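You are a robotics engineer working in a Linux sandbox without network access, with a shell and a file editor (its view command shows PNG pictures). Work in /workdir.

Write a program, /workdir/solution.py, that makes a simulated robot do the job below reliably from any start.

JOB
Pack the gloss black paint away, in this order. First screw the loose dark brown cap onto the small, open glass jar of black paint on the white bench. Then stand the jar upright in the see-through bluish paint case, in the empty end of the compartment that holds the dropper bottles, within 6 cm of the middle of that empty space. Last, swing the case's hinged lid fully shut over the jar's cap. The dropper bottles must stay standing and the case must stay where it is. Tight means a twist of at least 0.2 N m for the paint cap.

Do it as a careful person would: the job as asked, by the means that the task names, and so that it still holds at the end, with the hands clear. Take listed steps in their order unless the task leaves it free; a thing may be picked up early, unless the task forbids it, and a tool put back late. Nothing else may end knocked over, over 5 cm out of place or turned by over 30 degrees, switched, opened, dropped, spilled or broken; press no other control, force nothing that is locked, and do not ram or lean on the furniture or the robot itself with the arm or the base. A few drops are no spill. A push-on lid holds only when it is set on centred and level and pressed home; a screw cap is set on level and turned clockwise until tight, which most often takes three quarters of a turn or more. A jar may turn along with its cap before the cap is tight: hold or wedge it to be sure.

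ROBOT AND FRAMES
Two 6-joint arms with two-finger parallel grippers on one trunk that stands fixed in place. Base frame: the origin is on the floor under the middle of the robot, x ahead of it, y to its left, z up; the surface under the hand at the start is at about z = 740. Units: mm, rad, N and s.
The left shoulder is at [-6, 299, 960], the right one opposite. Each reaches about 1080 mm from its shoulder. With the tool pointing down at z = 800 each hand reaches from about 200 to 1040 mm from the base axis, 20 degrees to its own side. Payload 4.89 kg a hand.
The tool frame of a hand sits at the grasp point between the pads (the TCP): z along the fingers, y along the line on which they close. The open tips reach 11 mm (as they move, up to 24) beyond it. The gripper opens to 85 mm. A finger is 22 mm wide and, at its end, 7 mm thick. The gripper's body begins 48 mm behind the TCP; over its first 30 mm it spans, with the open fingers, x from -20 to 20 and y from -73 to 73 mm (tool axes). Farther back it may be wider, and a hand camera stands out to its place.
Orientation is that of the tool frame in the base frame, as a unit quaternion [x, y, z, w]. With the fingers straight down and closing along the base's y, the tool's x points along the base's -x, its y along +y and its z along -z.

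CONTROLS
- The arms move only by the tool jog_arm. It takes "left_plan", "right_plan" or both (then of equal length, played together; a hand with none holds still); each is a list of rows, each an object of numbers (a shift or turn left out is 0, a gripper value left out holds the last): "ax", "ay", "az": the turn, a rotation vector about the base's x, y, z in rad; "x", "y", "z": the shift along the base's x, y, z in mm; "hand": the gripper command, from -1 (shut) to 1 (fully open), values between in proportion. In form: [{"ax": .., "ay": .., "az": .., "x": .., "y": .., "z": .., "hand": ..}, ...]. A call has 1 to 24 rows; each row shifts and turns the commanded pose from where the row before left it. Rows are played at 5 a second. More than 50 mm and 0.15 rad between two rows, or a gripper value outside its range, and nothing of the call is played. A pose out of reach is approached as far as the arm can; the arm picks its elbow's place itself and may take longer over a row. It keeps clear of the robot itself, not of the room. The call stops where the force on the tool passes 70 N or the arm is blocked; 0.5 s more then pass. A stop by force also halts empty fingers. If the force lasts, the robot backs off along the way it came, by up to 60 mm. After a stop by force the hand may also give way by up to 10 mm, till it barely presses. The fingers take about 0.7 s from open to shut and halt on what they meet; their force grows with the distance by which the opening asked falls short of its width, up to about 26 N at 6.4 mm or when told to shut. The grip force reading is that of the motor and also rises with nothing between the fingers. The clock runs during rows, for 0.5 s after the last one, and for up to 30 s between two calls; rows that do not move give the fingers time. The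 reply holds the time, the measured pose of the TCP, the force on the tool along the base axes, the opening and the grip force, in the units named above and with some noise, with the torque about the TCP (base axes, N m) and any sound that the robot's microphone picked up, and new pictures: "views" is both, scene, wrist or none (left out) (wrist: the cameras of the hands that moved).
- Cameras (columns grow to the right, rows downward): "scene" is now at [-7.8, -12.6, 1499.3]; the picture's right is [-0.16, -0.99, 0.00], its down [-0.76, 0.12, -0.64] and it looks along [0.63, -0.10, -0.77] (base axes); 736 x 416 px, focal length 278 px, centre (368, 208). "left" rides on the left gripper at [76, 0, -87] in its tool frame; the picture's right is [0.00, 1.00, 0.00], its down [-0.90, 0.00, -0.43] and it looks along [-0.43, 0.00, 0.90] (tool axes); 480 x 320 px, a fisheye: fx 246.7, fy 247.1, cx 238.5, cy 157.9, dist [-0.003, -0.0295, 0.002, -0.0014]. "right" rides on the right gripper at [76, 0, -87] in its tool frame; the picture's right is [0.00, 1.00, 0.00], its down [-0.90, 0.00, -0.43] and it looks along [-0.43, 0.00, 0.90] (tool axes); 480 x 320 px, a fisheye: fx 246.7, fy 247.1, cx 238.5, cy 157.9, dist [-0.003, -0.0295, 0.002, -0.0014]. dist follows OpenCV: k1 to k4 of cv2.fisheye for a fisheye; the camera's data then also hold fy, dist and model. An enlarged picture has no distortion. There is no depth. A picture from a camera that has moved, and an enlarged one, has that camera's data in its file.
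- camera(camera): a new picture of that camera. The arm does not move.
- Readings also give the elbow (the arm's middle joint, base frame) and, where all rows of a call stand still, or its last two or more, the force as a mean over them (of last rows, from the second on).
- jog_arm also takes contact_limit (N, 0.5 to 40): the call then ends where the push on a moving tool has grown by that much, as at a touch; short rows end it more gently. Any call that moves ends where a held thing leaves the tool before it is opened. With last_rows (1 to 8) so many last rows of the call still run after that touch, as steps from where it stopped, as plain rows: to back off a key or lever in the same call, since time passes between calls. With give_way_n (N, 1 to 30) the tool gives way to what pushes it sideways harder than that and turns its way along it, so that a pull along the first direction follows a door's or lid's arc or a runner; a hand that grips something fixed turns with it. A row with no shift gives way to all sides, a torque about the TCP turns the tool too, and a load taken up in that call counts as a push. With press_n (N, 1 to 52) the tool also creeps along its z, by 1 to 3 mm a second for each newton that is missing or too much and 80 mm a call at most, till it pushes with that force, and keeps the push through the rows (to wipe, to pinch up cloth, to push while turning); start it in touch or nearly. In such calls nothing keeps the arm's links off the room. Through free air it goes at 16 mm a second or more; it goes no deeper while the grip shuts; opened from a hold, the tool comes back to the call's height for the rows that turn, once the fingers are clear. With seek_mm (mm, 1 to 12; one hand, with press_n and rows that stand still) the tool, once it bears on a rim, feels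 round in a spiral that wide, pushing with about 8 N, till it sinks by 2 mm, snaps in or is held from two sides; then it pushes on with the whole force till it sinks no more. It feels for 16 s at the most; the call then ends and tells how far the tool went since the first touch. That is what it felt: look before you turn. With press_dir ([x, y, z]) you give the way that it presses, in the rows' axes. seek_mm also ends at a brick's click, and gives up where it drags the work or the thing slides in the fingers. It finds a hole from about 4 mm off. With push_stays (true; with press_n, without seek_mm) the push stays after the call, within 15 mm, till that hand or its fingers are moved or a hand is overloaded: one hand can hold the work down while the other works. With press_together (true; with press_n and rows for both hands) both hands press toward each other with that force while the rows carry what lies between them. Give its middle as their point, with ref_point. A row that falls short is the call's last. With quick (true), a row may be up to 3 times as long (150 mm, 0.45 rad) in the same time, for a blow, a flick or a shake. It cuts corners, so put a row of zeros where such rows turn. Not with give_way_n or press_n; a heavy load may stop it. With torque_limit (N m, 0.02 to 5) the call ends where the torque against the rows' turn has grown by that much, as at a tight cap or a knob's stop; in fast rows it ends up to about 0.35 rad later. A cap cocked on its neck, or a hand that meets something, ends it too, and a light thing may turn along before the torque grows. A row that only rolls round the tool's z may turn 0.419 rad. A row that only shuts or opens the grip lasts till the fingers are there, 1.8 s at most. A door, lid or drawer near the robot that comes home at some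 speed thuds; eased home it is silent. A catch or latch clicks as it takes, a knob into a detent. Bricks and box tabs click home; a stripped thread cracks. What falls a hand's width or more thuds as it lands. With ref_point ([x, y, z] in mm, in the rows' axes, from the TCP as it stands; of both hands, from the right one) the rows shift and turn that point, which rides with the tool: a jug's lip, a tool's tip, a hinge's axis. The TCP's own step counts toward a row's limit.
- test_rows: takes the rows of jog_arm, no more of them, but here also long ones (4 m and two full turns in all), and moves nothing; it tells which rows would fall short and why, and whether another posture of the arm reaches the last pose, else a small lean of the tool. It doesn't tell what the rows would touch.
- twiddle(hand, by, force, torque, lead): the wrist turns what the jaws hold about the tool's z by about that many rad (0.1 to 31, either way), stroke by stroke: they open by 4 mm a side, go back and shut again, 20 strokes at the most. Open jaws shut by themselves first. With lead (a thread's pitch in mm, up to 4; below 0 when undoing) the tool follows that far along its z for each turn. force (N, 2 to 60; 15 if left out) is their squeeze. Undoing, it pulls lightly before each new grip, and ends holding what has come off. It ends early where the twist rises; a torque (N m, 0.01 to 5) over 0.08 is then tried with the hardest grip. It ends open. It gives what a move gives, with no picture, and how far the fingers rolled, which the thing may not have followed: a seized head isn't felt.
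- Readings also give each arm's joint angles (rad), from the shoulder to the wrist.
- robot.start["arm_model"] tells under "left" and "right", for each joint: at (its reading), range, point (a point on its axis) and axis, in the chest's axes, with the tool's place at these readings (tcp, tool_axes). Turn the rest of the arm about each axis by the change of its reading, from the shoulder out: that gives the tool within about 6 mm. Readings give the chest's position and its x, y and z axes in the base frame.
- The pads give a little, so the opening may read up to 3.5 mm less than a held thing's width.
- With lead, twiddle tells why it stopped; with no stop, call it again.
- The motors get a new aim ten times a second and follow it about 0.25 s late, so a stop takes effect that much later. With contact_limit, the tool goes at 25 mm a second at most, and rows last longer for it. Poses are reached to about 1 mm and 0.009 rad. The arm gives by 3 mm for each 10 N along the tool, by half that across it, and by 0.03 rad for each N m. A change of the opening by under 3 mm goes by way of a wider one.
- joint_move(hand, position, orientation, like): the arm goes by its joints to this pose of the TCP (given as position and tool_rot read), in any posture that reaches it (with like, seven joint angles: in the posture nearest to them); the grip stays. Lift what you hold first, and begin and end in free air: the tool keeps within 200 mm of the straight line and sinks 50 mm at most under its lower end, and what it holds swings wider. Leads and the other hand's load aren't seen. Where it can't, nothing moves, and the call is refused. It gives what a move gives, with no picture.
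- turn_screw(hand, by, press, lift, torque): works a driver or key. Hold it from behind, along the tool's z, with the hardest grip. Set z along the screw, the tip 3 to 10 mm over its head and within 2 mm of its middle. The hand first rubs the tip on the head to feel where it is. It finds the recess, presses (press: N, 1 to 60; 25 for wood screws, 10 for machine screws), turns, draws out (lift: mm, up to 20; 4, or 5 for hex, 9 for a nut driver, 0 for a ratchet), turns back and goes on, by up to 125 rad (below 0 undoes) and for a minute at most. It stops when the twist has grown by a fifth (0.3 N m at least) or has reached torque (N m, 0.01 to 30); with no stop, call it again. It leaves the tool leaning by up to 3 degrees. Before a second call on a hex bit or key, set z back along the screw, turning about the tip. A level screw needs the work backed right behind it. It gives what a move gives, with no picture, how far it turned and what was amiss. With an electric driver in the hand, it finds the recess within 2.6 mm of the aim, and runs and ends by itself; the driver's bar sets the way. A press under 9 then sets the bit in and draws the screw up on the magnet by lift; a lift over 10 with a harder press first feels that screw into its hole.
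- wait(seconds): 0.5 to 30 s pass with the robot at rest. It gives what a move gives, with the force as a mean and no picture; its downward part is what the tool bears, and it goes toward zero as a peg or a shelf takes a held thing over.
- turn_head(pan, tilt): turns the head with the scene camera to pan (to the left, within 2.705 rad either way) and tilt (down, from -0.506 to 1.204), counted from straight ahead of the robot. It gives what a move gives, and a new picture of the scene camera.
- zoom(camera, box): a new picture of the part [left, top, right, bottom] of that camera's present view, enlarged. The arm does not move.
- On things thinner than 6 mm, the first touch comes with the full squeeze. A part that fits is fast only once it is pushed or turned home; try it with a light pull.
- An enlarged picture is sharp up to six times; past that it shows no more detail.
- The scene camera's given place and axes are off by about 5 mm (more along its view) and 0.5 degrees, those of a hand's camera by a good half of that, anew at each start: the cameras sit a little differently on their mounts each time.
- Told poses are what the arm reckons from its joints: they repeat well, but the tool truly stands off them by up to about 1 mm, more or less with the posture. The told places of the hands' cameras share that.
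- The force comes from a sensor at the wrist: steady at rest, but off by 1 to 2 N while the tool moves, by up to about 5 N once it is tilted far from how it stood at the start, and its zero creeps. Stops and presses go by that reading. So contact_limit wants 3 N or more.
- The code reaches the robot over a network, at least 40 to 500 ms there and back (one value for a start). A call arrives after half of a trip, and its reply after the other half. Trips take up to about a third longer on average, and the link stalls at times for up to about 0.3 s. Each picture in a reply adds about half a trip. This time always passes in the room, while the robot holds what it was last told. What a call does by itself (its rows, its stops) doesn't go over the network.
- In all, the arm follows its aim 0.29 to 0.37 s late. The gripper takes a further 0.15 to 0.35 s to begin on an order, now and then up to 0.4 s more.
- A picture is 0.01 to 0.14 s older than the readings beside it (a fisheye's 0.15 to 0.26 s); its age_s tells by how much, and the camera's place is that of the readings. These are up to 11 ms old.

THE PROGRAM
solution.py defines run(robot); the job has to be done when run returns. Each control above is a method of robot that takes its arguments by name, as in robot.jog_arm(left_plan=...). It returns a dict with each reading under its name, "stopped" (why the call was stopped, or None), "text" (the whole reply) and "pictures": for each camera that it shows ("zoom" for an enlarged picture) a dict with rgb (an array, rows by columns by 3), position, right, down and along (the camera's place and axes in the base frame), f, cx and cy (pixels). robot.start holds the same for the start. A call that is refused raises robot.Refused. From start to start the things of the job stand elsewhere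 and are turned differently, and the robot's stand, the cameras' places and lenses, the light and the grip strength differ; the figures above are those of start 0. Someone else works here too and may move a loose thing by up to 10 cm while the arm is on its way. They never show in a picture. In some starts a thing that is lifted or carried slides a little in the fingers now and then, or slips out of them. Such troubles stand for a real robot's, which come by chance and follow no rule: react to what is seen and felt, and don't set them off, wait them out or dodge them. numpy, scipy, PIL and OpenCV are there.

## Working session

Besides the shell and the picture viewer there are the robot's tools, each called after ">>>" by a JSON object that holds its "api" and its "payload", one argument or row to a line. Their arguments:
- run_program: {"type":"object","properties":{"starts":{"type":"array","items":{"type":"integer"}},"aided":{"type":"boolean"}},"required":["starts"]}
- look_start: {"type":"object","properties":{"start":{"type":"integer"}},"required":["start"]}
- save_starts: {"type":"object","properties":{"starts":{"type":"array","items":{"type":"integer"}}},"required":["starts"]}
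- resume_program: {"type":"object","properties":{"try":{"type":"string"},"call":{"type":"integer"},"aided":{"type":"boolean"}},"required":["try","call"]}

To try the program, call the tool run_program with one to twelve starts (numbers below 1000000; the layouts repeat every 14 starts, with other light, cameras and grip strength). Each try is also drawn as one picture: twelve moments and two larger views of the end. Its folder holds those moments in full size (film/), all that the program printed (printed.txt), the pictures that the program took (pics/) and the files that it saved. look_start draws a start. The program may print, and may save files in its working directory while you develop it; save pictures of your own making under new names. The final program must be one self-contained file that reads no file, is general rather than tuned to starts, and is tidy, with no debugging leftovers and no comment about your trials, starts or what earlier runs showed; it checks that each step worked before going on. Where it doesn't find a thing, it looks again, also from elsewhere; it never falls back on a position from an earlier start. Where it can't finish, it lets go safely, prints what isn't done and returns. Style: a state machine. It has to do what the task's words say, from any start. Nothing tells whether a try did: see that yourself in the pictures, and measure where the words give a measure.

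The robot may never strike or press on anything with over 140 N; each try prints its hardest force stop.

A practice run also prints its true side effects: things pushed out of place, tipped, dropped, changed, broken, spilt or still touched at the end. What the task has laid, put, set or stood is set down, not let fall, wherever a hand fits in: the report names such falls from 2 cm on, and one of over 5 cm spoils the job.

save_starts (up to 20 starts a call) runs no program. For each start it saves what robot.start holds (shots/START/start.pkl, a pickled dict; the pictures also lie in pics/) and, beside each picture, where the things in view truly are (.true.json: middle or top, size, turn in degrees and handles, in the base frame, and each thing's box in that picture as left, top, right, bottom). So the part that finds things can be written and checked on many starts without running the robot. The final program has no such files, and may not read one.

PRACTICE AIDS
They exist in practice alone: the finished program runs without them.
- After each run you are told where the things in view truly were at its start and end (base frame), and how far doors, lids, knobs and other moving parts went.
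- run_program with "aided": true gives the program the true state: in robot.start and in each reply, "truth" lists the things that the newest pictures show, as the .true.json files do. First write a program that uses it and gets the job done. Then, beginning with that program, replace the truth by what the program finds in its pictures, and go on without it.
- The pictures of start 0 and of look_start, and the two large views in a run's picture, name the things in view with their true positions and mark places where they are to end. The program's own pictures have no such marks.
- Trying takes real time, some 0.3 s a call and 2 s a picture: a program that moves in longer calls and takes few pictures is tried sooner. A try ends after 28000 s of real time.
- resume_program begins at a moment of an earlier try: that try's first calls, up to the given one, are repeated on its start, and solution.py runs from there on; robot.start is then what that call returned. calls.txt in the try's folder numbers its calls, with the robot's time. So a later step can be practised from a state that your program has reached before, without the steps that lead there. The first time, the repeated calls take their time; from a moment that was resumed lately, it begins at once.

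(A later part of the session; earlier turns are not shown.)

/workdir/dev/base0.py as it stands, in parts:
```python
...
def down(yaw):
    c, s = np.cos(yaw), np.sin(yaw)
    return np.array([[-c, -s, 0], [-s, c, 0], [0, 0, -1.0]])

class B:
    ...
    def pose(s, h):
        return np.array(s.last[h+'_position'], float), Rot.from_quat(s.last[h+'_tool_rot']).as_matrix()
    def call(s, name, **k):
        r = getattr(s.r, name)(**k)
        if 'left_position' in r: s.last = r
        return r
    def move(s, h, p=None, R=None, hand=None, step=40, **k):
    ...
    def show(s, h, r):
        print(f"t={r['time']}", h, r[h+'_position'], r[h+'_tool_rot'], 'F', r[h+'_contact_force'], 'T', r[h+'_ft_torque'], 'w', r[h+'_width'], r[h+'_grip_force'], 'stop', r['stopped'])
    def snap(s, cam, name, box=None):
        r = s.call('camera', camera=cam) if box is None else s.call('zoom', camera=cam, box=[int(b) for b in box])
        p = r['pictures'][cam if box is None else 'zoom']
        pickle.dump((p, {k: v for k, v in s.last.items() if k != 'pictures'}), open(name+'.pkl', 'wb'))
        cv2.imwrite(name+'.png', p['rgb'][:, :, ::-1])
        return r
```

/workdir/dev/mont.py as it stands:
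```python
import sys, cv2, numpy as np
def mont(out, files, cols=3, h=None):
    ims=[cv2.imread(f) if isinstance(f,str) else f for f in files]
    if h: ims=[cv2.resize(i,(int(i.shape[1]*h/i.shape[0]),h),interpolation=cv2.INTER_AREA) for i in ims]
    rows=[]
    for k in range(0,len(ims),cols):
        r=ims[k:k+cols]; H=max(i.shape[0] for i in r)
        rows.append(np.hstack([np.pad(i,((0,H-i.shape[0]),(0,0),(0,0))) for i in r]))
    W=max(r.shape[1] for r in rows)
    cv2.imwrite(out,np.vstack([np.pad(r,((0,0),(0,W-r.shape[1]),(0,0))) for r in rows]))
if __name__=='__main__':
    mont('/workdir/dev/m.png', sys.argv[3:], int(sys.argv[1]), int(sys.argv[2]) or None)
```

>>> {"api": "resume_program", "payload": {
  "try": "003_start11",
  "call": 10,
  "aided": true
}}

```text
start 11: the program ran to its end; ended at 80 s after 46 calls; force stops 0; side effects: gloss black tipped; gloss black/cap is still touched; picture: runs/005_start11/film.png
truly, at the start (base frame, mm): paint jar middle [737.0, 180.0, 763.0], turned -17.0 degrees; paint case top [560.0, -156.0, 744.0], turned 135.0 degrees; paint case lid middle [634.0, -231.0, 948.0], turned to 100.0 degrees (shut 0.0, open 100.0)
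truly, at the end (base frame, mm): paint jar middle [748.0, 183.0, 816.0], turned -98.0 degrees; paint case lid middle [634.0, -231.0, 948.0], turned to 100.0 degrees (shut 0.0, open 100.0); paint cap middle [731.0, 183.0, 829.0], turned 131.0 degrees; paint stirrer middle [898.0, 28.0, 742.0], turned -137.0 degrees; paint stirrer middle [930.0, 10.0, 742.0], turned -131.0 degrees; dropper bottle middle [558.0, -61.0, 784.0], turned 135.0 degrees; dropper bottle middle [577.0, -80.0, 784.0], turned 135.0 degrees; dropper bottle middle [596.0, -99.0, 784.0], turned 135.0 degrees; dropper bottle middle [539.0, -80.0, 784.0], turned 135.0 degrees; dropper bottle middle [615.0, -118.0, 784.0], turned 135.0 degrees; dropper bottle middle [558.0, -99.0, 784.0], turned 135.0 degrees; spare mixing cup middle [905.0, -78.0, 759.0], turned -95.0 degrees; dropper bottle middle [634.0, -137.0, 784.0], turned 135.0 degrees; dropper bottle middle [577.0, -118.0, 784.0], turned 135.0 degrees; dropper bottle middle [596.0, -137.0, 784.0], turned 135.0 degrees; dropper bottle middle [652.0, -156.0, 784.0], turned 135.0 degrees
truly, parts that move: paint case lid turns from 0 (shut) to 100 (open) degrees: 100 at the start, 100 to 100 on the way, 100 at the end
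179.0, 802.5] [-0.681, 0.732, -0.003, 0.002] F [0.6, 0.4, 1.0] T [-0.05, 0.09, 0.03] w 32.3 25.1 stop stopped in row 11 (left hand): the force on the tool changed by as much as was asked; the commanded pose now lies on the row's line, as far along as the tool got
OFF (-3, 0) ([737.0, 179.0, 785.0], -129.0, 0, [776.0, 793.0]) ([737.0, 179.0, 763.0], -17.0, 0, [740.0, 787.0])
t=46.9 left [736.3, 179.1, 825.0] [-0.681, 0.732, -0.003, 0.002] F [-0.3, 0.2, -1.0] T [-0.02, -0.04, 0.0] w 32.3 25.1 stop None
     ([736.0, 179.0, 807.0], -129.0, 0, [798.0, 816.0]) ([737.0, 179.0, 786.0], -17.0, 0, [762.0, 809.0])
t=48.1 left [736.8, 182.7, 820.3] [-0.681, 0.732, 0.001, -0.001] F [-0.4, 0.3, -0.6] T [-0.04, -0.09, 0.02] w 32.3 25.0 stop None
t=51.1 left [737.3, 182.8, 802.4] [-0.681, 0.732, 0.001, -0.001] F [0.2, 0.6, 1.1] T [-0.11, 0.01, 0.01] w 32.3 25.2 stop stopped in row 11 (left hand): the force on the tool changed by as much as was asked; the commanded pose now lies on the row's line, as far along as the tool got
OFF (0, 4) ([737.0, 183.0, 785.0], -129.0, 0, [776.0, 793.0]) ([737.0, 183.0, 763.0], -17.0, 0, [740.0, 787.0])
t=53.1 left [737.0, 182.9, 824.9] [-0.681, 0.732, 0.001, -0.001] F [0.0, 0.1, 0.0] T [0.0, -0.02, 0.0] w 32.3 24.9 stop None
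     ([737.0, 183.0, 807.0], -129.0, 0, [798.0, 815.0]) ([737.0, 183.0, 786.0], -17.0, 0, [762.0, 809.0])
t=54.5 left [742.2, 259.1, 829.9] [-0.684, 0.73, 0.001, 0.001] F [-0.3, 0.2, -0.1] T [-0.01, -0.06, 0.01] w 32.3 24.8 stop None
t=57.9 left [812.8, 183.2, 830.7] [-0.002, 1.0, 0.0, 0.001] F [-0.8, 0.8, -0.5] T [-0.12, -0.11, 0.02] w 32.3 24.7 stop None
t=61.1 left [742.5, 107.0, 829.2] [0.683, 0.731, 0.0, 0.0] F [-0.3, 0.7, -0.5] T [-0.1, -0.04, 0.02] w 32.3 24.6 stop None
t=65.3 left [663.0, 193.8, 828.9] [-0.344, 0.939, -0.001, 0.0] F [0.1, -0.3, -0.4] T [0.04, 0.01, 0.03] w 32.3 24.9 stop None
t=69.5 left [663.3, 195.7, 829.0] [0.994, -0.113, 0.0, 0.001] F [-0.5, -0.1, -0.6] T [0.02, -0.08, 0.03] w 32.3 24.3 stop None
t=72.7 left [736.3, 182.6, 900.3] [-0.681, 0.732, 0.001, -0.001] F [0.0, 0.6, 0.0] T [-0.08, 0.0, 0.0] w 32.3 25.0 stop None
t=75.7 left [738.1, 182.5, 900.2] [-0.001, 1.0, 0.001, 0.0] F [-0.1, 0.5, -0.4] T [-0.08, -0.01, 0.0] w 32.3 25.2 stop None
t=77.9 left [716.4, 183.1, 900.7] [0.002, 0.901, 0.0, 0.434] F [0.0, -0.3, -1.7] T [0.11, -0.13, -0.03] w 32.3 25.1 stop None
t=79.1 left [717.1, 183.0, 840.0] [0.002, 0.899, -0.001, 0.438] F [-0.3, -0.4, -1.5] T [0.08, -0.1, 0.0] w 32.3 24.8 stop None
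```

```bash
cd /workdir; d=$(ls -d runs/* | tail -1); head -24 $d/printed.txt | cut -c1-150; cd $d;  python3 ../../dev/mont.py 3 0 n0.png n1.png n2.png n3.png s0.png s1.png
```

```text
t=17.4 left [737.8, 180.1, 819.9] [-0.681, 0.732, 0.0, 0.0] F [0.2, 0.7, 0.8] T [-0.1, 0.04, 0.02] w 32.3 25.0 stop None
t=20.4 left [737.8, 179.7, 802.8] [-0.684, 0.729, 0.0, 0.0] F [-0.5, 0.0, 1.1] T [-0.02, -0.07, 0.04] w 32.3 25.3 stop stopped in row 11 (left hand): 
OFF (1, 0) ([738.0, 180.0, 784.0], -129.0, 0, [776.0, 793.0]) ([738.0, 180.0, 763.0], -16.0, 0, [740.0, 787.0])
t=22.3 left [737.6, 180.1, 824.4] [-0.684, 0.729, 0.0, 0.0] F [-0.2, -0.1, -0.4] T [0.01, -0.02, 0.0] w 32.3 25.1 stop None
     ([738.0, 180.0, 806.0], -129.0, 0, [798.0, 815.0]) ([738.0, 180.0, 785.0], -16.0, 0, [762.0, 808.0])
t=23.5 left [737.7, 181.0, 820.3] [-0.681, 0.732, 0.0, 0.0] F [-0.3, -0.8, 0.3] T [0.11, -0.05, 0.01] w 32.3 24.6 stop None
t=26.5 left [738.8, 180.9, 802.5] [-0.681, 0.732, 0.0, 0.0] F [-0.8, 0.1, 0.6] T [-0.03, -0.11, 0.02] w 32.3 25.0 stop stopped in row 11 (left hand): 
OFF (0, 1.5) ([739.0, 181.0, 784.0], -129.0, 0, [776.0, 793.0]) ([739.0, 181.0, 763.0], -17.0, 0, [740.0, 787.0])
t=28.4 left [738.3, 181.1, 825.3] [-0.681, 0.732, 0.0, 0.0] F [0.2, -0.3, -0.1] T [0.06, 0.02, 0.0] w 32.3 24.3 stop None
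     ([738.0, 181.0, 807.0], -129.0, 0, [799.0, 816.0]) ([738.0, 181.0, 786.0], -17.0, 0, [763.0, 809.0])
t=29.6 left [740.2, 180.7, 819.9] [-0.681, 0.732, 0.0, 0.0] F [0.2, 0.2, -0.2] T [-0.03, 0.01, 0.0] w 32.3 25.0 stop None
t=32.6 left [740.0, 180.7, 802.7] [-0.681, 0.732, 0.0, 0.0] F [-0.3, -0.2, 1.2] T [0.05, -0.04, 0.02] w 32.3 24.8 stop stopped in row 11 (left hand): 
OFF (2, 0) ([740.0, 181.0, 784.0], -129.0, 0, [776.0, 793.0]) ([740.0, 181.0, 763.0], -17.0, 0, [740.0, 787.0])
t=34.6 left [740.0, 180.9, 824.9] [-0.681, 0.732, 0.0, 0.0] F [0.1, -0.1, -0.2] T [0.02, 0.01, 0.0] w 32.3 24.7 stop None
     ([740.0, 181.0, 807.0], -129.0, 0, [799.0, 816.0]) ([740.0, 181.0, 786.0], -17.0, 0, [763.0, 809.0])
t=35.8 left [739.8, 178.0, 820.0] [-0.684, 0.729, 0.0, 0.0] F [0.5, 0.5, 0.1] T [-0.07, 0.07, 0.02] w 32.3 24.5 stop None
t=38.7 left [739.9, 178.2, 802.7] [-0.681, 0.732, 0.001, -0.001] F [-0.4, 0.1, 1.1] T [-0.01, -0.05, 0.01] w 32.3 24.8 stop stopped in row 11 (left ha
OFF (0, -2.5) ([740.0, 178.0, 784.0], -129.0, 0, [776.0, 793.0]) ([740.0, 178.0, 763.0], -17.0, 0, [740.0, 787.0])
t=40.7 left [739.6, 178.3, 824.9] [-0.681, 0.732, 0.001, -0.001] F [0.2, 0.8, -0.8] T [-0.12, 0.03, 0.0] w 32.3 24.5 stop None
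     ([740.0, 179.0, 807.0], -129.0, 0, [798.0, 815.0]) ([740.0, 179.0, 786.0], -17.0, 0, [762.0, 809.0])
t=41.9 left [738.0, 179.5, 820.7] [-0.681, 0.732, 0.001, -0.001] F [0.1, 0.3, -0.8] T [-0.04, 0.01, 0.01] w 32.3 24.3 stop None
t=45.0 left [736.5, 179.0, 802.5] [-0.681, 0.732, -0.003, 0.002] F [0.6, 0.4, 1.0] T [-0.05, 0.09, 0.03] w 32.3 25.1 stop stopped in row 11 (left hand
OFF (-3, 0) ([737.0, 179.0, 785.0], -129.0, 0, [776.0, 793.0]) ([737.0, 179.0, 763.0], -17.0, 0, [740.0, 787.0])
t=46.9 left [736.3, 179.1, 825.0] [-0.681, 0.732, -0.003, 0.002] F [-0.3, 0.2, -1.0] T [-0.02, -0.04, 0.0] w 32.3 25.1 stop None
```

View /workdir/dev/m.png

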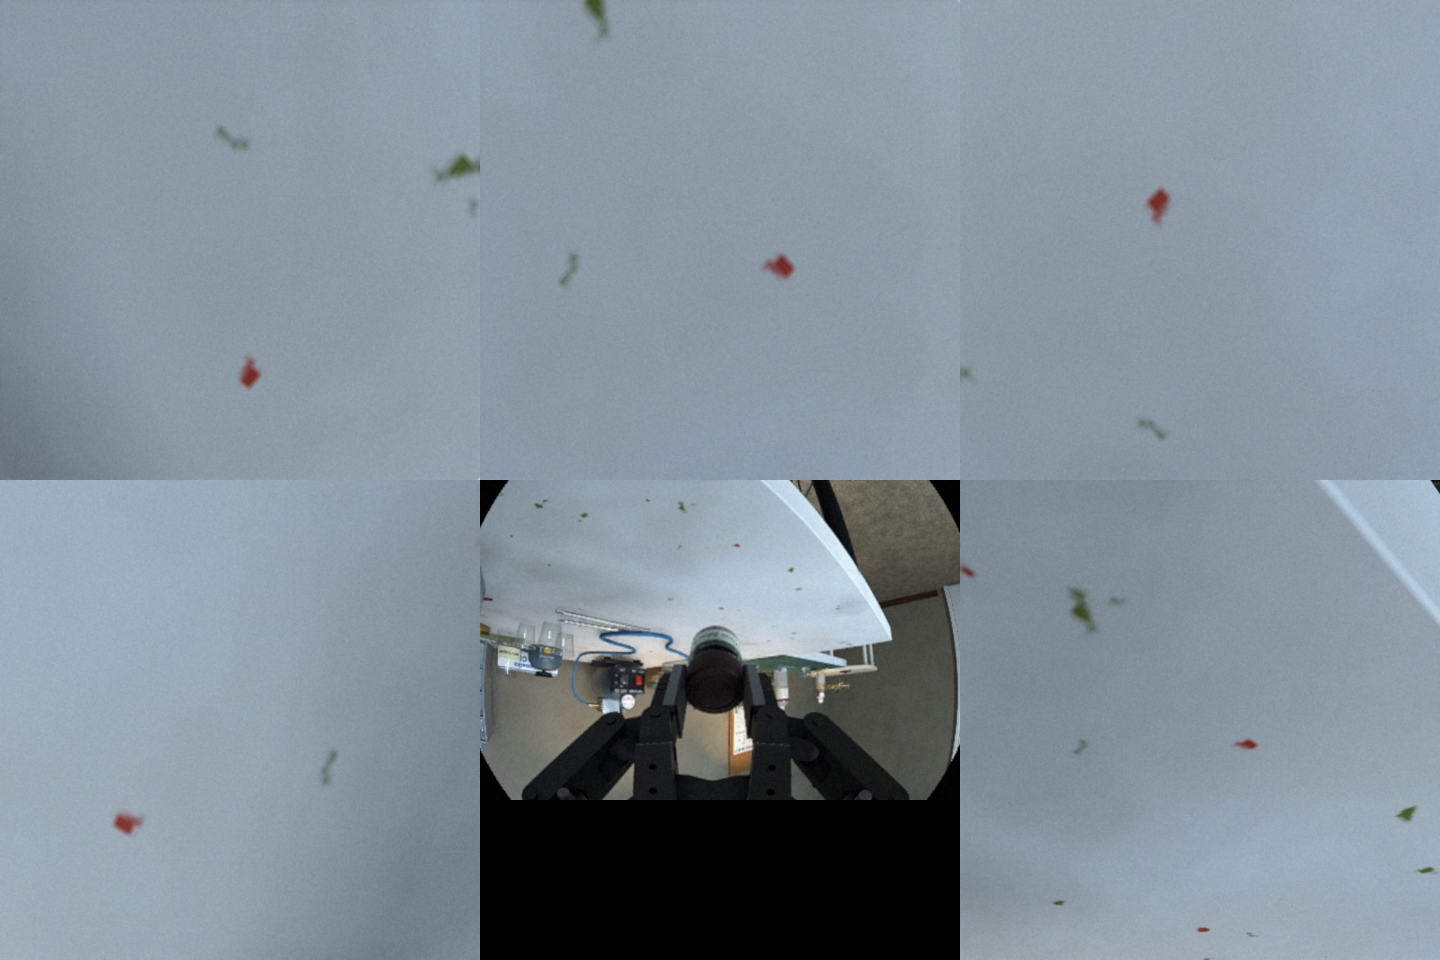

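```bash
cd /workdir; ls runs; cat dev/base0.py > solution.py; cat >> solution.py <<'EOF'

def T(r, name):
    for t in r.get('truth', []):
        if t['name'] == name and 'centre' in t: return t['centre'], t['yaw'], t['tilt'], t['foot_top_z']

def run(robot):
    b = B(robot)
    r = b.call('camera', camera='left')
    jar = T(r, 'paint jar')[0]
    for k, yaw in enumerate([1.5, 0, -1.5]):
        b.move('left', [jar[0]+76*np.cos(yaw), jar[1]+76*np.sin(yaw), 830], down(yaw))
        b.snap('left', f'n{k}', [190, 0, 290, 100])
    b.move('left', [jar[0], jar[1], 900], down(0))
    R = Rot.from_rotvec([0, -0.9, 0]).as_matrix() @ down(0)
    b.move('left', [jar[0]-30, jar[1], 900], R)
    b.move('left', [jar[0]-30, jar[1], 810], R)
    b.snap('left', 's0')
    b.snap('left', 's1', [170, 20, 310, 160])
    b.move('left', [jar[0]-30, jar[1], 850], R)
    b.move('left', [jar[0], jar[1], 850], down(0))
    for off in [(6,0), (4,0), (3,0), (2,0), (1.5, 0)]:
        jar = T(r, 'paint jar')[0]
        b.move('left', [jar[0]+off[0], jar[1]+off[1], 820], down(0), step=10)
        r = b.move('left', [jar[0]+off[0], jar[1]+off[1], 799], down(0), step=2, contact_limit=4)
        r = b.call('camera', camera='left'); print('OFF', off, T(r, 'paint cap'), T(r, 'paint jar'))
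        p, R = b.pose('left')
        if p[2] < 805: break
        b.move('left', [p[0], p[1], 825], step=5)
        r = b.call('camera', camera='left'); print('    ', T(r, 'paint cap'), T(r, 'paint jar'))
EOF
```

```text
002_start0
003_start11
004_start11
005_start11
```

>>> {"api": "resume_program", "payload": {
  "try": "003_start11",
  "call": 10,
  "aided": true
}}

```text
start 11: the program ran to its end; ended at 59 s after 39 calls; force stops 0; side effects: gloss black/cap is still touched; picture: runs/006_start11/film.png
truly, at the start (base frame, mm): paint jar middle [737.0, 180.0, 763.0], turned -17.0 degrees; paint case top [560.0, -156.0, 744.0], turned 135.0 degrees; paint case lid middle [634.0, -231.0, 948.0], turned to 100.0 degrees (shut 0.0, open 100.0)
truly, at the end (base frame, mm): paint jar middle [737.0, 180.0, 763.0], turned -17.0 degrees; paint case lid middle [634.0, -231.0, 948.0], turned to 100.0 degrees (shut 0.0, open 100.0); paint cap middle [738.0, 180.0, 807.0], turned 145.0 degrees; paint stirrer middle [898.0, 28.0, 742.0], turned -137.0 degrees; paint stirrer middle [930.0, 10.0, 742.0], turned -131.0 degrees; dropper bottle middle [558.0, -61.0, 784.0], turned 135.0 degrees; dropper bottle middle [577.0, -80.0, 784.0], turned 135.0 degrees; spare mixing cup middle [905.0, -78.0, 759.0], turned -95.0 degrees; dropper bottle middle [596.0, -99.0, 784.0], turned 135.0 degrees; dropper bottle middle [615.0, -118.0, 784.0], turned 135.0 degrees; dropper bottle middle [539.0, -80.0, 784.0], turned 135.0 degrees; dropper bottle middle [558.0, -99.0, 784.0], turned 135.0 degrees; dropper bottle middle [634.0, -137.0, 784.0], turned 135.0 degrees; dropper bottle middle [577.0, -118.0, 784.0], turned 135.0 degrees; dropper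 bottle middle [652.0, -156.0, 784.0], turned 135.0 degrees; dropper bottle middle [596.0, -137.0, 784.0], turned 135.0 degrees
truly, parts that move: paint case lid turns from 0 (shut) to 100 (open) degrees: 100 at the start, 100 to 100 on the way, 100 at the end
0, 804.0]) ([737.0, 180.0, 763.0], -17.0, 0, [740.0, 787.0])
t=44.3 left [741.0, 179.6, 824.3] [0.0, 1.0, -0.003, -0.001] F [0.3, 0.0, 0.3] T [0.0, 0.06, 0.01] w 32.3 25.2 stop None
     ([741.0, 180.0, 806.0], 145.0, 0, [798.0, 815.0]) ([737.0, 180.0, 763.0], -17.0, 0, [740.0, 787.0])
t=45.5 left [740.3, 179.5, 820.6] [0.0, 1.0, 0.001, -0.001] F [0.4, 0.5, -0.1] T [-0.07, 0.05, 0.01] w 32.3 24.6 stop None
t=47.3 left [740.2, 180.4, 813.3] [0.0, 1.0, 0.0, -0.001] F [-0.4, 0.1, 1.0] T [-0.03, -0.06, 0.0] w 32.3 25.1 stop stopped in row 6 (left hand): the force on the tool changed by as much as was asked; the commanded pose now lies on the row's line, as far along as the tool got
OFF (3, 0) ([740.0, 180.0, 795.0], 145.0, 0, [787.0, 804.0]) ([737.0, 180.0, 763.0], -17.0, 0, [740.0, 787.0])
t=48.9 left [740.3, 180.2, 824.6] [0.0, 1.0, 0.001, -0.001] F [-0.4, 0.2, -0.3] T [-0.02, -0.06, 0.0] w 32.3 24.3 stop None
     ([740.0, 180.0, 806.0], 145.0, 0, [798.0, 815.0]) ([737.0, 180.0, 763.0], -17.0, 0, [740.0, 787.0])
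t=50.1 left [739.1, 180.3, 820.4] [0.0, 1.0, 0.0, 0.003] F [-0.4, 0.3, 0.0] T [-0.05, -0.06, 0.03] w 32.3 24.9 stop None
t=52.0 left [739.3, 179.7, 813.4] [0.0, 1.0, 0.0, 0.003] F [0.1, -0.1, 1.4] T [-0.01, 0.02, 0.02] w 32.3 24.8 stop stopped in row 7 (left hand): the force on the tool changed by as much as was asked; the commanded pose now lies on the row's line, as far along as the tool got
OFF (2, 0) ([740.0, 180.0, 795.0], 145.0, 0, [787.0, 804.0]) ([737.0, 180.0, 763.0], -17.0, 0, [740.0, 787.0])
t=53.6 left [738.9, 179.9, 825.5] [0.0, 1.0, 0.0, 0.003] F [0.6, 0.1, 0.4] T [-0.01, 0.06, 0.02] w 32.3 25.0 stop None
     ([739.0, 180.0, 807.0], 145.0, 0, [799.0, 816.0]) ([737.0, 180.0, 763.0], -17.0, 0, [740.0, 787.0])
t=54.8 left [738.4, 180.1, 819.2] [0.0, 1.0, 0.001, -0.001] F [-0.2, 0.3, 0.5] T [-0.05, -0.05, 0.0] w 32.3 24.9 stop None
t=56.7 left [738.2, 180.3, 813.4] [0.0, 1.0, 0.0, -0.001] F [0.0, 0.8, 2.1] T [-0.12, -0.02, 0.01] w 32.3 25.1 stop stopped in row 6 (left hand): the force on the tool changed by as much as was asked; the commanded pose now lies on the row's line, as far along as the tool got
OFF (1.5, 0) ([738.0, 180.0, 795.0], 145.0, 0, [787.0, 804.0]) ([737.0, 180.0, 763.0], -17.0, 0, [740.0, 787.0])
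t=58.3 left [738.1, 179.9, 825.1] [0.0, 1.0, 0.001, -0.001] F [0.4, 0.3, -0.2] T [-0.06, 0.05, 0.01] w 32.3 25.1 stop None
     ([738.0, 180.0, 807.0], 145.0, 0, [798.0, 815.0]) ([737.0, 180.0, 763.0], -17.0, 0, [740.0, 787.0])
```

```bash
cd /workdir; d=$(ls -d runs/* | tail -1); cd $d;  python3 ../../dev/mont.py 3 400 n0.png n1.png n2.png s0.png s1.png
```

```text
(no output)
```

View /workdir/dev/m.png

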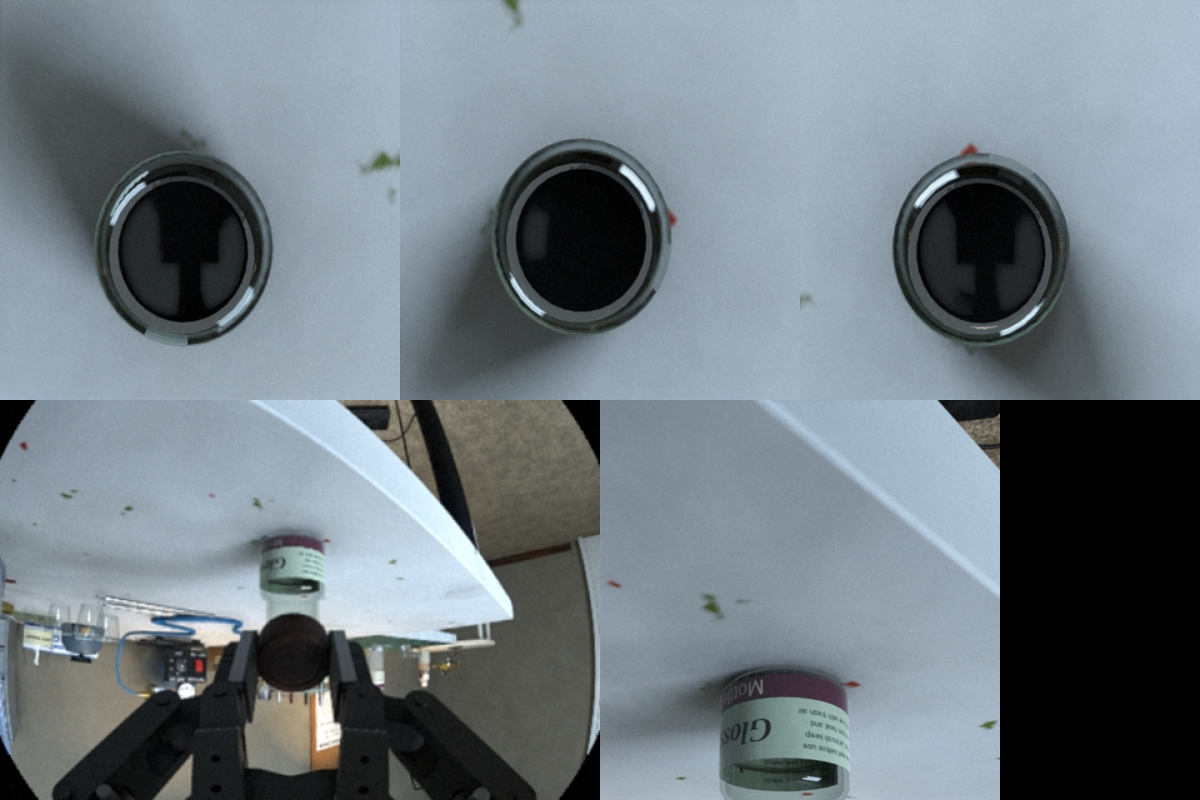

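```bash
cd /workdir; cat runs/006_start11/calls.txt | tr '\n' ';'; cat dev/base0.py > solution.py; cat >> solution.py <<'EOF'

def T(r, name):
    for t in r.get('truth', []):
        if t['name'] == name and 'centre' in t: return t['centre'], t['yaw'], t['tilt'], t['foot_top_z']

def lid(r):
    for t in r.get('truth', []):
        if t['name'] == 'paint case lid': return t['now']

def run(robot):
    b = B(robot)
    r = b.call('camera', camera='left')
    jar = T(r, 'paint jar')[0]
    off = (2.5, 1.5)
    b.move('left', [jar[0]+off[0], jar[1]+off[1], 820], down(0), step=10)
    r = b.move('left', [jar[0]+off[0], jar[1]+off[1], 799], down(0), step=2, contact_limit=4)
    r = b.call('jog_arm', left_plan=[{}]*3, press_n=8, seek_mm=5)
    b.show('left', r); print(r['text'].split('\n')[-2:])
    r = b.call('camera', camera='left'); print('OFF', off, T(r, 'paint cap'), T(r, 'paint jar'))
    # lid test with the right hand
    u = np.array([.7071, -.7071, 0]); v = np.array([.7071, .7071, 0]); z = np.array([0, 0, 1.])
    piv = np.array([619, -215, 826.])
    b.move('right', piv + 100*u + 330*z, down(-0.785), hand=-1)
    b.snap('right', 'l0')
    b.move('right', piv + 100*u + 235*z, down(-0.785))
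    for d in [70, 55, 40, 25, 10, -5, -20, -40, -60]:
        b.move('right', piv + d*u + 235*z, down(-0.785), step=4)
        b.call('wait', seconds=0.5)
        r = b.call('camera', camera='right'); print('LID', d, lid(r), [l for l in b.last['text'].split('\n') if 'sound' in l or 'hear' in l])
    b.snap('right', 'l1'); b.snap('scene', 'l2', [300, 90, 500, 290])
EOF
```

```text
1 3.2 s jog_arm;2 3.4 s camera;3 7.7 s jog_arm;4 9.7 s jog_arm;5 9.8 s camera;6 11.5 s jog_arm;7 11.6 s camera;8 13.3 s jog_arm;9 13.4 s camera;10 15.9 s jog_arm;11 16.0 s camera;12 17.4 s jog_arm;13 17.6 s zoom;14 20.7 s jog_arm;15 20.9 s zoom;16 23.9 s jog_arm;17 24.1 s zoom;18 27.1 s jog_arm;19 29.4 s jog_arm;20 30.8 s jog_arm;21 30.9 s camera;22 31.1 s zoom;23 32.4 s jog_arm;24 34.6 s jog_arm;25 36.2 s jog_arm;26 38.1 s jog_arm;27 38.2 s camera;28 39.7 s jog_arm;29 39.8 s camera;30 40.9 s jog_arm;31 42.7 s jog_arm;32 42.8 s camera;33 44.3 s jog_arm;34 44.4 s camera;35 45.5 s jog_arm;36 47.3 s jog_arm;37 47.4 s camera;38 48.9 s jog_arm;39 49.0 s camera;40 50.1 s jog_arm;41 52.0 s jog_arm;42 52.2 s camera;43 53.6 s jog_arm;44 53.8 s camera;45 54.8 s jog_arm;46 56.7 s jog_arm;47 56.8 s camera;48 58.3 s jog_arm;49 58.4 s camera;
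```

>>> {"api": "resume_program", "payload": {
  "try": "006_start11",
  "call": 49,
  "aided": true
}}

```text
start 11: the program ran to its end; ended at 108 s after 37 calls; force stops 0; side effects: gloss black/cap is still touched; picture: runs/007_start11/film.png
truly, at the start (base frame, mm): paint jar middle [737.0, 180.0, 763.0], turned -17.0 degrees; paint case top [560.0, -156.0, 744.0], turned 135.0 degrees; paint case lid middle [634.0, -231.0, 948.0], turned to 100.0 degrees (shut 0.0, open 100.0)
truly, at the end (base frame, mm): paint jar middle [740.0, 176.0, 763.0], turned -16.0 degrees; paint case top [560.0, -156.0, 744.0], turned 135.0 degrees; paint case lid middle [589.0, -186.0, 942.0], turned to 70.1 degrees (shut 0.0, open 100.0); paint cap middle [740.0, 176.0, 785.0], turned 145.0 degrees; paint stirrer middle [898.0, 28.0, 742.0], turned -137.0 degrees; paint stirrer middle [930.0, 10.0, 742.0], turned -131.0 degrees; dropper bottle middle [577.0, -156.0, 784.0], turned 135.0 degrees; dropper bottle middle [558.0, -175.0, 784.0], turned 135.0 degrees; dropper bottle middle [596.0, -175.0, 784.0], turned 135.0 degrees; dropper bottle middle [577.0, -194.0, 784.0], turned 135.0 degrees; dropper bottle middle [558.0, -137.0, 784.0], turned 135.0 degrees; dropper bottle middle [596.0, -137.0, 784.0], turned 135.0 degrees; dropper bottle middle [539.0, -156.0, 784.0], turned 135.0 degrees; dropper bottle middle [615.0, -156.0, 784.0], turned 135.0 degrees; dropper bottle middle [539.0, -194.0, 784.0], turned 135.0 degrees; dropper bottle middle [615.0, -194.0, 784.0], turned 135.0 degrees
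truly, parts that move: paint case lid turns from 0 (shut) to 100 (open) degrees: 100 at the start, 70.1 to 100 on the way, 70.1 at the end
t=59.5 left [739.6, 181.4, 819.0] [-0.001, 1.0, -0.004, 0.001] F [-0.1, 0.0, 0.1] T [-0.01, -0.02, 0.04] w 32.3 25.0 stop None
t=61.3 left [739.5, 181.2, 813.3] [-0.001, 1.0, -0.003, 0.002] F [-0.5, 0.4, 0.7] T [-0.07, -0.07, 0.02] w 32.3 24.6 stop stopped in row 6 (left hand): the force on the tool changed by as much as was asked; the commanded pose now lies on the row's line, as far along as the tool got
t=75.1 left [739.4, 176.1, 802.7] [-0.001, 1.0, 0.0, -0.001] F [-0.2, 0.3, 1.8] T [-0.01, -0.07, 0.01] w 32.3 25.3 stop stopped in row 3 (left hand): it sank and bears again, or is held from two sides; the commanded pose is now the measured one
['head pan, tilt: [-0.136, 0.92]', 'stopped in row 3 (left hand): it sank and bears again, or is held from two sides; the commanded pose is now the measured one']
OFF (2.5, 1.5) ([740.0, 176.0, 785.0], 145.0, 0, [776.0, 793.0]) ([740.0, 176.0, 763.0], -16.0, 0, [740.0, 787.0])
t=78.1 right [690.1, -285.1, 1155.6] [0.381, 0.925, -0.001, -0.002] F [-0.5, 0.5, 0.3] T [-0.08, -0.1, -0.01] w 0.0 19.9 stop None
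t=79.7 right [689.4, -285.7, 1061.8] [0.385, 0.923, -0.001, 0.003] F [0.2, 0.5, 0.2] T [-0.08, 0.01, -0.02] w 0.0 20.1 stop None
t=82.1 right [668.5, -264.4, 1060.9] [0.382, 0.924, 0.001, -0.002] F [-0.2, 0.5, -0.3] T [-0.05, -0.04, -0.03] w 0.0 20.4 stop None
LID 70 100.0 []
t=85.0 right [658.0, -253.7, 1060.7] [0.382, 0.924, 0.001, -0.002] F [1.0, 0.6, 0.2] T [-0.08, 0.04, -0.03] w 0.0 14.6 stop None
LID 55 99.1 []
t=87.9 right [647.5, -243.3, 1061.3] [0.382, 0.924, 0.002, 0.003] F [0.3, 0.1, 0.4] T [-0.04, 0.0, -0.02] w 0.0 15.0 stop None
LID 40 95.7 []
t=90.8 right [636.7, -232.7, 1060.8] [0.382, 0.924, -0.004, 0.0] F [0.7, 0.6, 0.0] T [-0.09, 0.05, -0.03] w 0.0 20.3 stop None
LID 25 92.1 []
t=93.7 right [625.8, -222.0, 1061.5] [0.382, 0.924, 0.001, -0.002] F [0.3, -0.1, 0.5] T [0.0, 0.02, 0.0] w 0.0 16.7 stop None
LID 10 88.2 []
t=96.7 right [615.4, -211.3, 1060.8] [0.383, 0.924, 0.002, 0.003] F [1.0, 0.1, 0.9] T [-0.02, 0.09, 0.0] w 0.0 18.3 stop None
LID -5 84.4 []
t=99.6 right [605.0, -201.0, 1060.8] [0.382, 0.924, 0.001, -0.002] F [-0.3, 0.7, 0.2] T [-0.08, -0.08, -0.03] w 0.0 19.9 stop None
LID -20 80.4 []
t=102.9 right [591.0, -186.0, 1061.0] [0.382, 0.924, -0.004, 0.0] F [0.1, 0.5, -0.1] T [-0.06, 0.0, -0.02] w 0.0 20.1 stop None
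LID -40 75.0 []
t=106.0 right [576.4, -172.8, 1061.5] [0.383, 0.924, 0.002, 0.004] F [0.6, 1.0, 1.0] T [-0.13, 0.06, -0.04] w 0.0 20.0 stop None
LID -60 70.1 []
```

```bash
cd /workdir; tail -1 runs/007_start11/calls.txt; cat dev/base0.py > solution.py; cat >> solution.py <<'EOF'

def lid(r):
    for t in r.get('truth', []):
        if t['name'] == 'paint case lid': return t['now'], t['handles'], t['centre']

def run(robot):
    b = B(robot)
    u = np.array([.7071, -.7071, 0]); v = np.array([.7071, .7071, 0]); z = np.array([0, 0, 1.])
    piv = np.array([619, -215, 826.])
    for a in [65, 58, 50, 42, 34, 26, 18, 12, 8, 5, 3, 1.5, 0, -1]:
        t = np.radians(a)
        tip = piv + 200*(-u*np.cos(t) + z*np.sin(t)) + 12*(u*np.sin(t) + z*np.cos(t))
        r = b.move('right', tip + 24*z + 11*u*(a > 20), down(-0.785), step=4, contact_limit=8)
        r2 = b.call('camera', camera='right'); print('LID', a, lid(r2), [l for l in r['text'].split('\n') if not l.startswith(('left', 'right', 'chest', 'head', 'time'))])
        if a in (26, 8): b.snap('scene', f'l{a}', [330, 110, 490, 260])
    b.move('right', b.pose('right')[0] + 150*z)
    r = b.snap('right', 'l1'); print(lid(r)); b.snap('scene', 'l2', [330, 110, 490, 260])
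EOF
```

```text
86 107.6 s zoom
```

>>> {"api": "resume_program", "payload": {
  "try": "007_start11",
  "call": 84,
  "aided": true
}}

```text
start 11: the program ran to its end; ended at 139 s after 33 calls; force stops 0; side effects: gloss black/cap is still touched; picture: runs/008_start11/film.png
truly, at the start (base frame, mm): paint jar middle [737.0, 180.0, 763.0], turned -17.0 degrees; paint case top [560.0, -156.0, 744.0], turned 135.0 degrees; paint case lid middle [634.0, -231.0, 948.0], turned to 100.0 degrees (shut 0.0, open 100.0)
truly, at the end (base frame, mm): paint jar middle [740.0, 176.0, 763.0], turned -16.0 degrees; paint case top [560.0, -156.0, 744.0], turned 135.0 degrees; paint case lid middle [531.0, -128.0, 826.0], turned to -0.0 degrees (shut 0.0, open 100.0); paint cap middle [740.0, 176.0, 785.0], turned 145.0 degrees; paint stirrer middle [898.0, 28.0, 742.0], turned -137.0 degrees; dropper bottle middle [501.0, -118.0, 784.0], turned 135.0 degrees; dropper bottle middle [539.0, -80.0, 784.0], turned 135.0 degrees; dropper bottle middle [482.0, -137.0, 784.0], turned 135.0 degrees; dropper bottle middle [520.0, -137.0, 784.0], turned 135.0 degrees; paint case middle [534.0, -131.0, 784.0], turned 135.0 degrees; dropper bottle middle [558.0, -61.0, 784.0], turned 135.0 degrees; dropper bottle middle [463.0, -156.0, 784.0], turned 135.0 degrees; dropper bottle middle [558.0, -99.0, 784.0], turned 135.0 degrees; dropper bottle middle [501.0, -156.0, 784.0], turned 135.0 degrees; dropper bottle middle [577.0, -80.0, 784.0], turned 135.0 degrees; dropper bottle middle [482.0, -175.0, 784.0], turned 135.0 degrees
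truly, parts that move: paint case lid turns from 0 (shut) to 100 (open) degrees: 100 at the start, -0 to 100 on the way, -0 at the end
14.5 right [541.9, -138.4, 1010.6] [0.383, 0.924, 0.0, -0.001] F [0.7, 1.2, 0.1] T [-0.13, 0.07, -0.02] w 0.0 20.7 stop None
LID 50 (-0.0, [[450.0, -46.0, 830.0]], [531.0, -128.0, 826.0]) []
t=116.9 right [527.1, -123.5, 992.7] [0.383, 0.924, -0.003, 0.004] F [0.5, 1.1, 0.3] T [-0.15, 0.06, -0.01] w 0.0 20.0 stop None
LID 42 (-0.0, [[450.0, -46.0, 830.0]], [531.0, -128.0, 826.0]) []
t=119.4 right [515.0, -110.4, 971.6] [0.383, 0.924, 0.0, -0.001] F [-0.6, 0.7, 0.9] T [-0.08, -0.12, 0.01] w 0.0 20.8 stop None
LID 34 (-0.0, [[450.0, -46.0, 830.0]], [531.0, -128.0, 826.0]) []
t=122.0 right [502.5, -99.1, 948.3] [0.383, 0.924, 0.0, -0.001] F [-0.1, 1.6, 0.5] T [-0.2, -0.04, 0.0] w 0.0 20.5 stop None
LID 26 (-0.0, [[450.0, -46.0, 830.0]], [531.0, -128.0, 826.0]) []
t=124.9 right [487.6, -82.8, 922.8] [0.383, 0.924, 0.0, -0.001] F [-0.3, 0.3, 1.2] T [-0.04, -0.06, -0.02] w 0.0 20.3 stop None
LID 18 (-0.0, [[450.0, -46.0, 830.0]], [531.0, -128.0, 826.0]) []
t=127.3 right [481.7, -78.9, 904.4] [0.379, 0.925, 0.001, 0.002] F [-0.2, 0.4, -0.4] T [-0.03, -0.03, 0.01] w 0.0 19.8 stop None
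LID 12 (-0.0, [[450.0, -46.0, 830.0]], [531.0, -128.0, 826.0]) []
t=129.1 right [480.3, -76.3, 889.3] [0.384, 0.924, 0.001, 0.001] F [-0.2, 0.6, 1.3] T [-0.06, -0.01, 0.0] w 0.0 20.5 stop None
LID 8 (-0.0, [[450.0, -46.0, 830.0]], [531.0, -128.0, 826.0]) []
t=131.0 right [479.0, -74.7, 879.3] [0.38, 0.925, 0.0, -0.002] F [-0.1, 1.5, 0.7] T [-0.2, -0.04, -0.01] w 0.0 20.0 stop None
LID 5 (-0.0, [[450.0, -46.0, 830.0]], [531.0, -128.0, 826.0]) []
t=132.4 right [477.7, -74.4, 872.7] [0.384, 0.923, 0.0, -0.001] F [-0.5, 0.6, 0.2] T [-0.08, -0.09, 0.01] w 0.0 20.4 stop None
LID 3 (-0.0, [[450.0, -46.0, 830.0]], [531.0, -128.0, 826.0]) []
t=133.8 right [478.0, -73.5, 866.5] [0.384, 0.923, 0.0, -0.001] F [-0.7, 0.7, 0.8] T [-0.07, -0.12, 0.0] w 0.0 20.1 stop None
LID 1.5 (-0.0, [[450.0, -46.0, 830.0]], [531.0, -128.0, 826.0]) []
t=135.2 right [478.1, -73.3, 863.1] [0.38, 0.925, 0.001, 0.003] F [-0.8, 1.4, 0.2] T [-0.18, -0.11, -0.02] w 0.0 20.5 stop None
LID 0 (-0.0, [[450.0, -46.0, 830.0]], [531.0, -128.0, 826.0]) []
t=136.6 right [476.8, -73.4, 858.5] [0.384, 0.923, 0.0, -0.001] F [-0.5, 1.4, 0.3] T [-0.18, -0.07, -0.02] w 0.0 20.4 stop None
LID -1 (-0.0, [[450.0, -46.0, 830.0]], [531.0, -128.0, 826.0]) []
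t=138.4 right [477.0, -73.9, 1007.8] [0.384, 0.923, 0.0, -0.001] F [-0.5, 0.7, -0.2] T [-0.1, -0.07, -0.02] w 0.0 19.7 stop None
(-0.0, [[450.0, -46.0, 830.0]], [531.0, -128.0, 826.0])
```

```bash
cd /workdir; d=$(ls -d runs/* | tail -1); cut -c1-170 $d/printed.txt | head -14; cd $d;  python3 ../../dev/mont.py 2 400 l26.png l8.png l1.png l2.png
```

```text
t=109.5 right [574.9, -170.7, 1035.7] [0.383, 0.924, 0.001, -0.002] F [-0.5, 1.4, 0.3] T [-0.19, -0.09, 0.0] w 0.0 19.8 stop None
LID 65 (68.0, [[558.0, -154.0, 1049.0]], [586.0, -183.0, 941.0]) []
t=111.9 right [558.9, -155.2, 1026.1] [0.383, 0.924, 0.0, -0.001] F [-0.3, 0.9, 0.5] T [-0.1, -0.03, -0.02] w 0.0 20.1 stop None
LID 58 (-0.0, [[450.0, -46.0, 830.0]], [531.0, -128.0, 826.0]) ['heard: click']
t=114.5 right [541.9, -138.4, 1010.6] [0.383, 0.924, 0.0, -0.001] F [0.7, 1.2, 0.1] T [-0.13, 0.07, -0.02] w 0.0 20.7 stop None
LID 50 (-0.0, [[450.0, -46.0, 830.0]], [531.0, -128.0, 826.0]) []
t=116.9 right [527.1, -123.5, 992.7] [0.383, 0.924, -0.003, 0.004] F [0.5, 1.1, 0.3] T [-0.15, 0.06, -0.01] w 0.0 20.0 stop None
LID 42 (-0.0, [[450.0, -46.0, 830.0]], [531.0, -128.0, 826.0]) []
t=119.4 right [515.0, -110.4, 971.6] [0.383, 0.924, 0.0, -0.001] F [-0.6, 0.7, 0.9] T [-0.08, -0.12, 0.01] w 0.0 20.8 stop None
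LID 34 (-0.0, [[450.0, -46.0, 830.0]], [531.0, -128.0, 826.0]) []
t=122.0 right [502.5, -99.1, 948.3] [0.383, 0.924, 0.0, -0.001] F [-0.1, 1.6, 0.5] T [-0.2, -0.04, 0.0] w 0.0 20.5 stop None
LID 26 (-0.0, [[450.0, -46.0, 830.0]], [531.0, -128.0, 826.0]) []
t=124.9 right [487.6, -82.8, 922.8] [0.383, 0.924, 0.0, -0.001] F [-0.3, 0.3, 1.2] T [-0.04, -0.06, -0.02] w 0.0 20.3 stop None
LID 18 (-0.0, [[450.0, -46.0, 830.0]], [531.0, -128.0, 826.0]) []
```

View /workdir/dev/m.png

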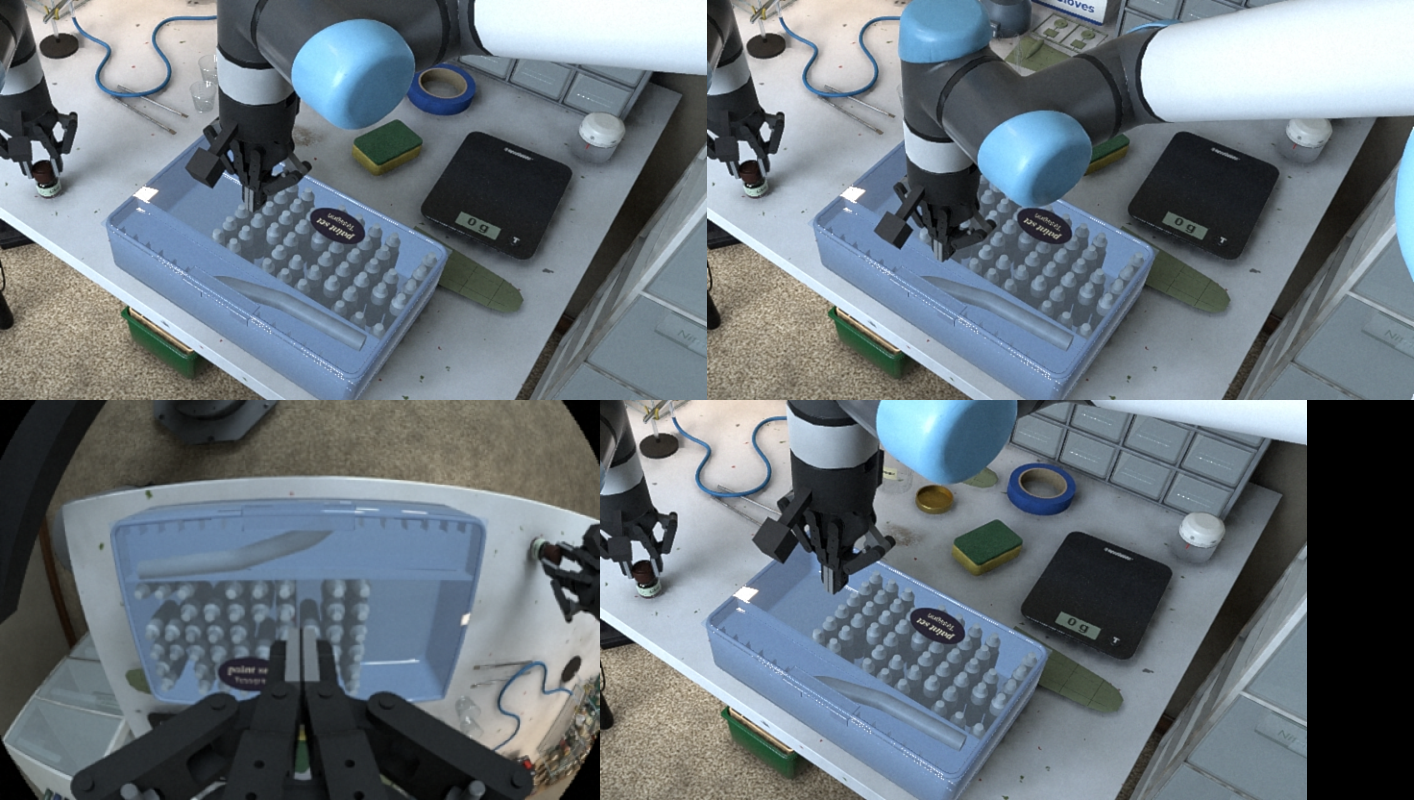

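```bash
cd /workdir; cat dev/base0.py > solution.py; cat >> solution.py <<'EOF'

def run(robot):
    b = B(robot)
    seen = {}
    def note(r):
        for t in r.get('truth', []):
            if 'centre' in t and 'size' in t:
                d = np.array(t['centre']) - [456, 285, 0]
                seen[(t['name'], *d.round())] = (t['size'], t['yaw'], t['foot_top_z'])
    b.move('right', [350, -300, 1200], down(0))
    for k, (p, yaw) in enumerate([([430, 700, 1050], 0), ([560, 750, 1000], 0), ([460, 420, 1000], 0), ([440, 250, 1100], 0)]):
        b.move('left', p, down(yaw))
        note(b.snap('left', f'v{k}'))
    note(b.snap('left', f'v4', [40, 0, 440, 260]))
    b.move('left', [430, 700, 1100])
    b.move('left', [430, 700, 850])
    for k in sorted(seen):
        if k[0] != 'dropper bottle': print(k, seen[k])
    print(sorted((int(k[2]), int(k[1])) for k in seen if k[0] == 'dropper bottle'))
    for row, n in [({}, 1), ({'x': .3}, 1), ({'x': .3}, 1), ({'x': .3}, 1), ({'x': -.3}, 1), ({'x': -.3}, 1), ({'y': .3}, 1), ({'y': .3}, 1), ({'y': -.3}, 1), ({}, 3), ({'z': -2}, 2), ({'z': -2}, 2), ({'z': -2}, 2), ({'z': -2}, 2), ({'z': 2}, 2), ({'x': 20}, 2), ({'x': -20}, 2), ({'y': 20}, 2), ({'y': -20}, 2), ({'x': 20}, 2), ({'x': -20}, 2)]:
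        r = b.call('jog_arm', left_plan=[row]*n)
        print(row, n, r['left_position'], r['left_tool_rot'], r['left_joint angles'])
    b.call('turn_head', pan=0.5, tilt=0.6)
    b.move('right', [450, 100, 1100], down(1.57))
    b.move('right', [450, 350, 1100], down(1.57), hand=0)
    b.move('left', [430, 600, 1100], down(0), hand=-0.23)
    b.snap('right', 'g0')
    b.snap('scene', 'g1')
EOF
```

```text
(no output)
```

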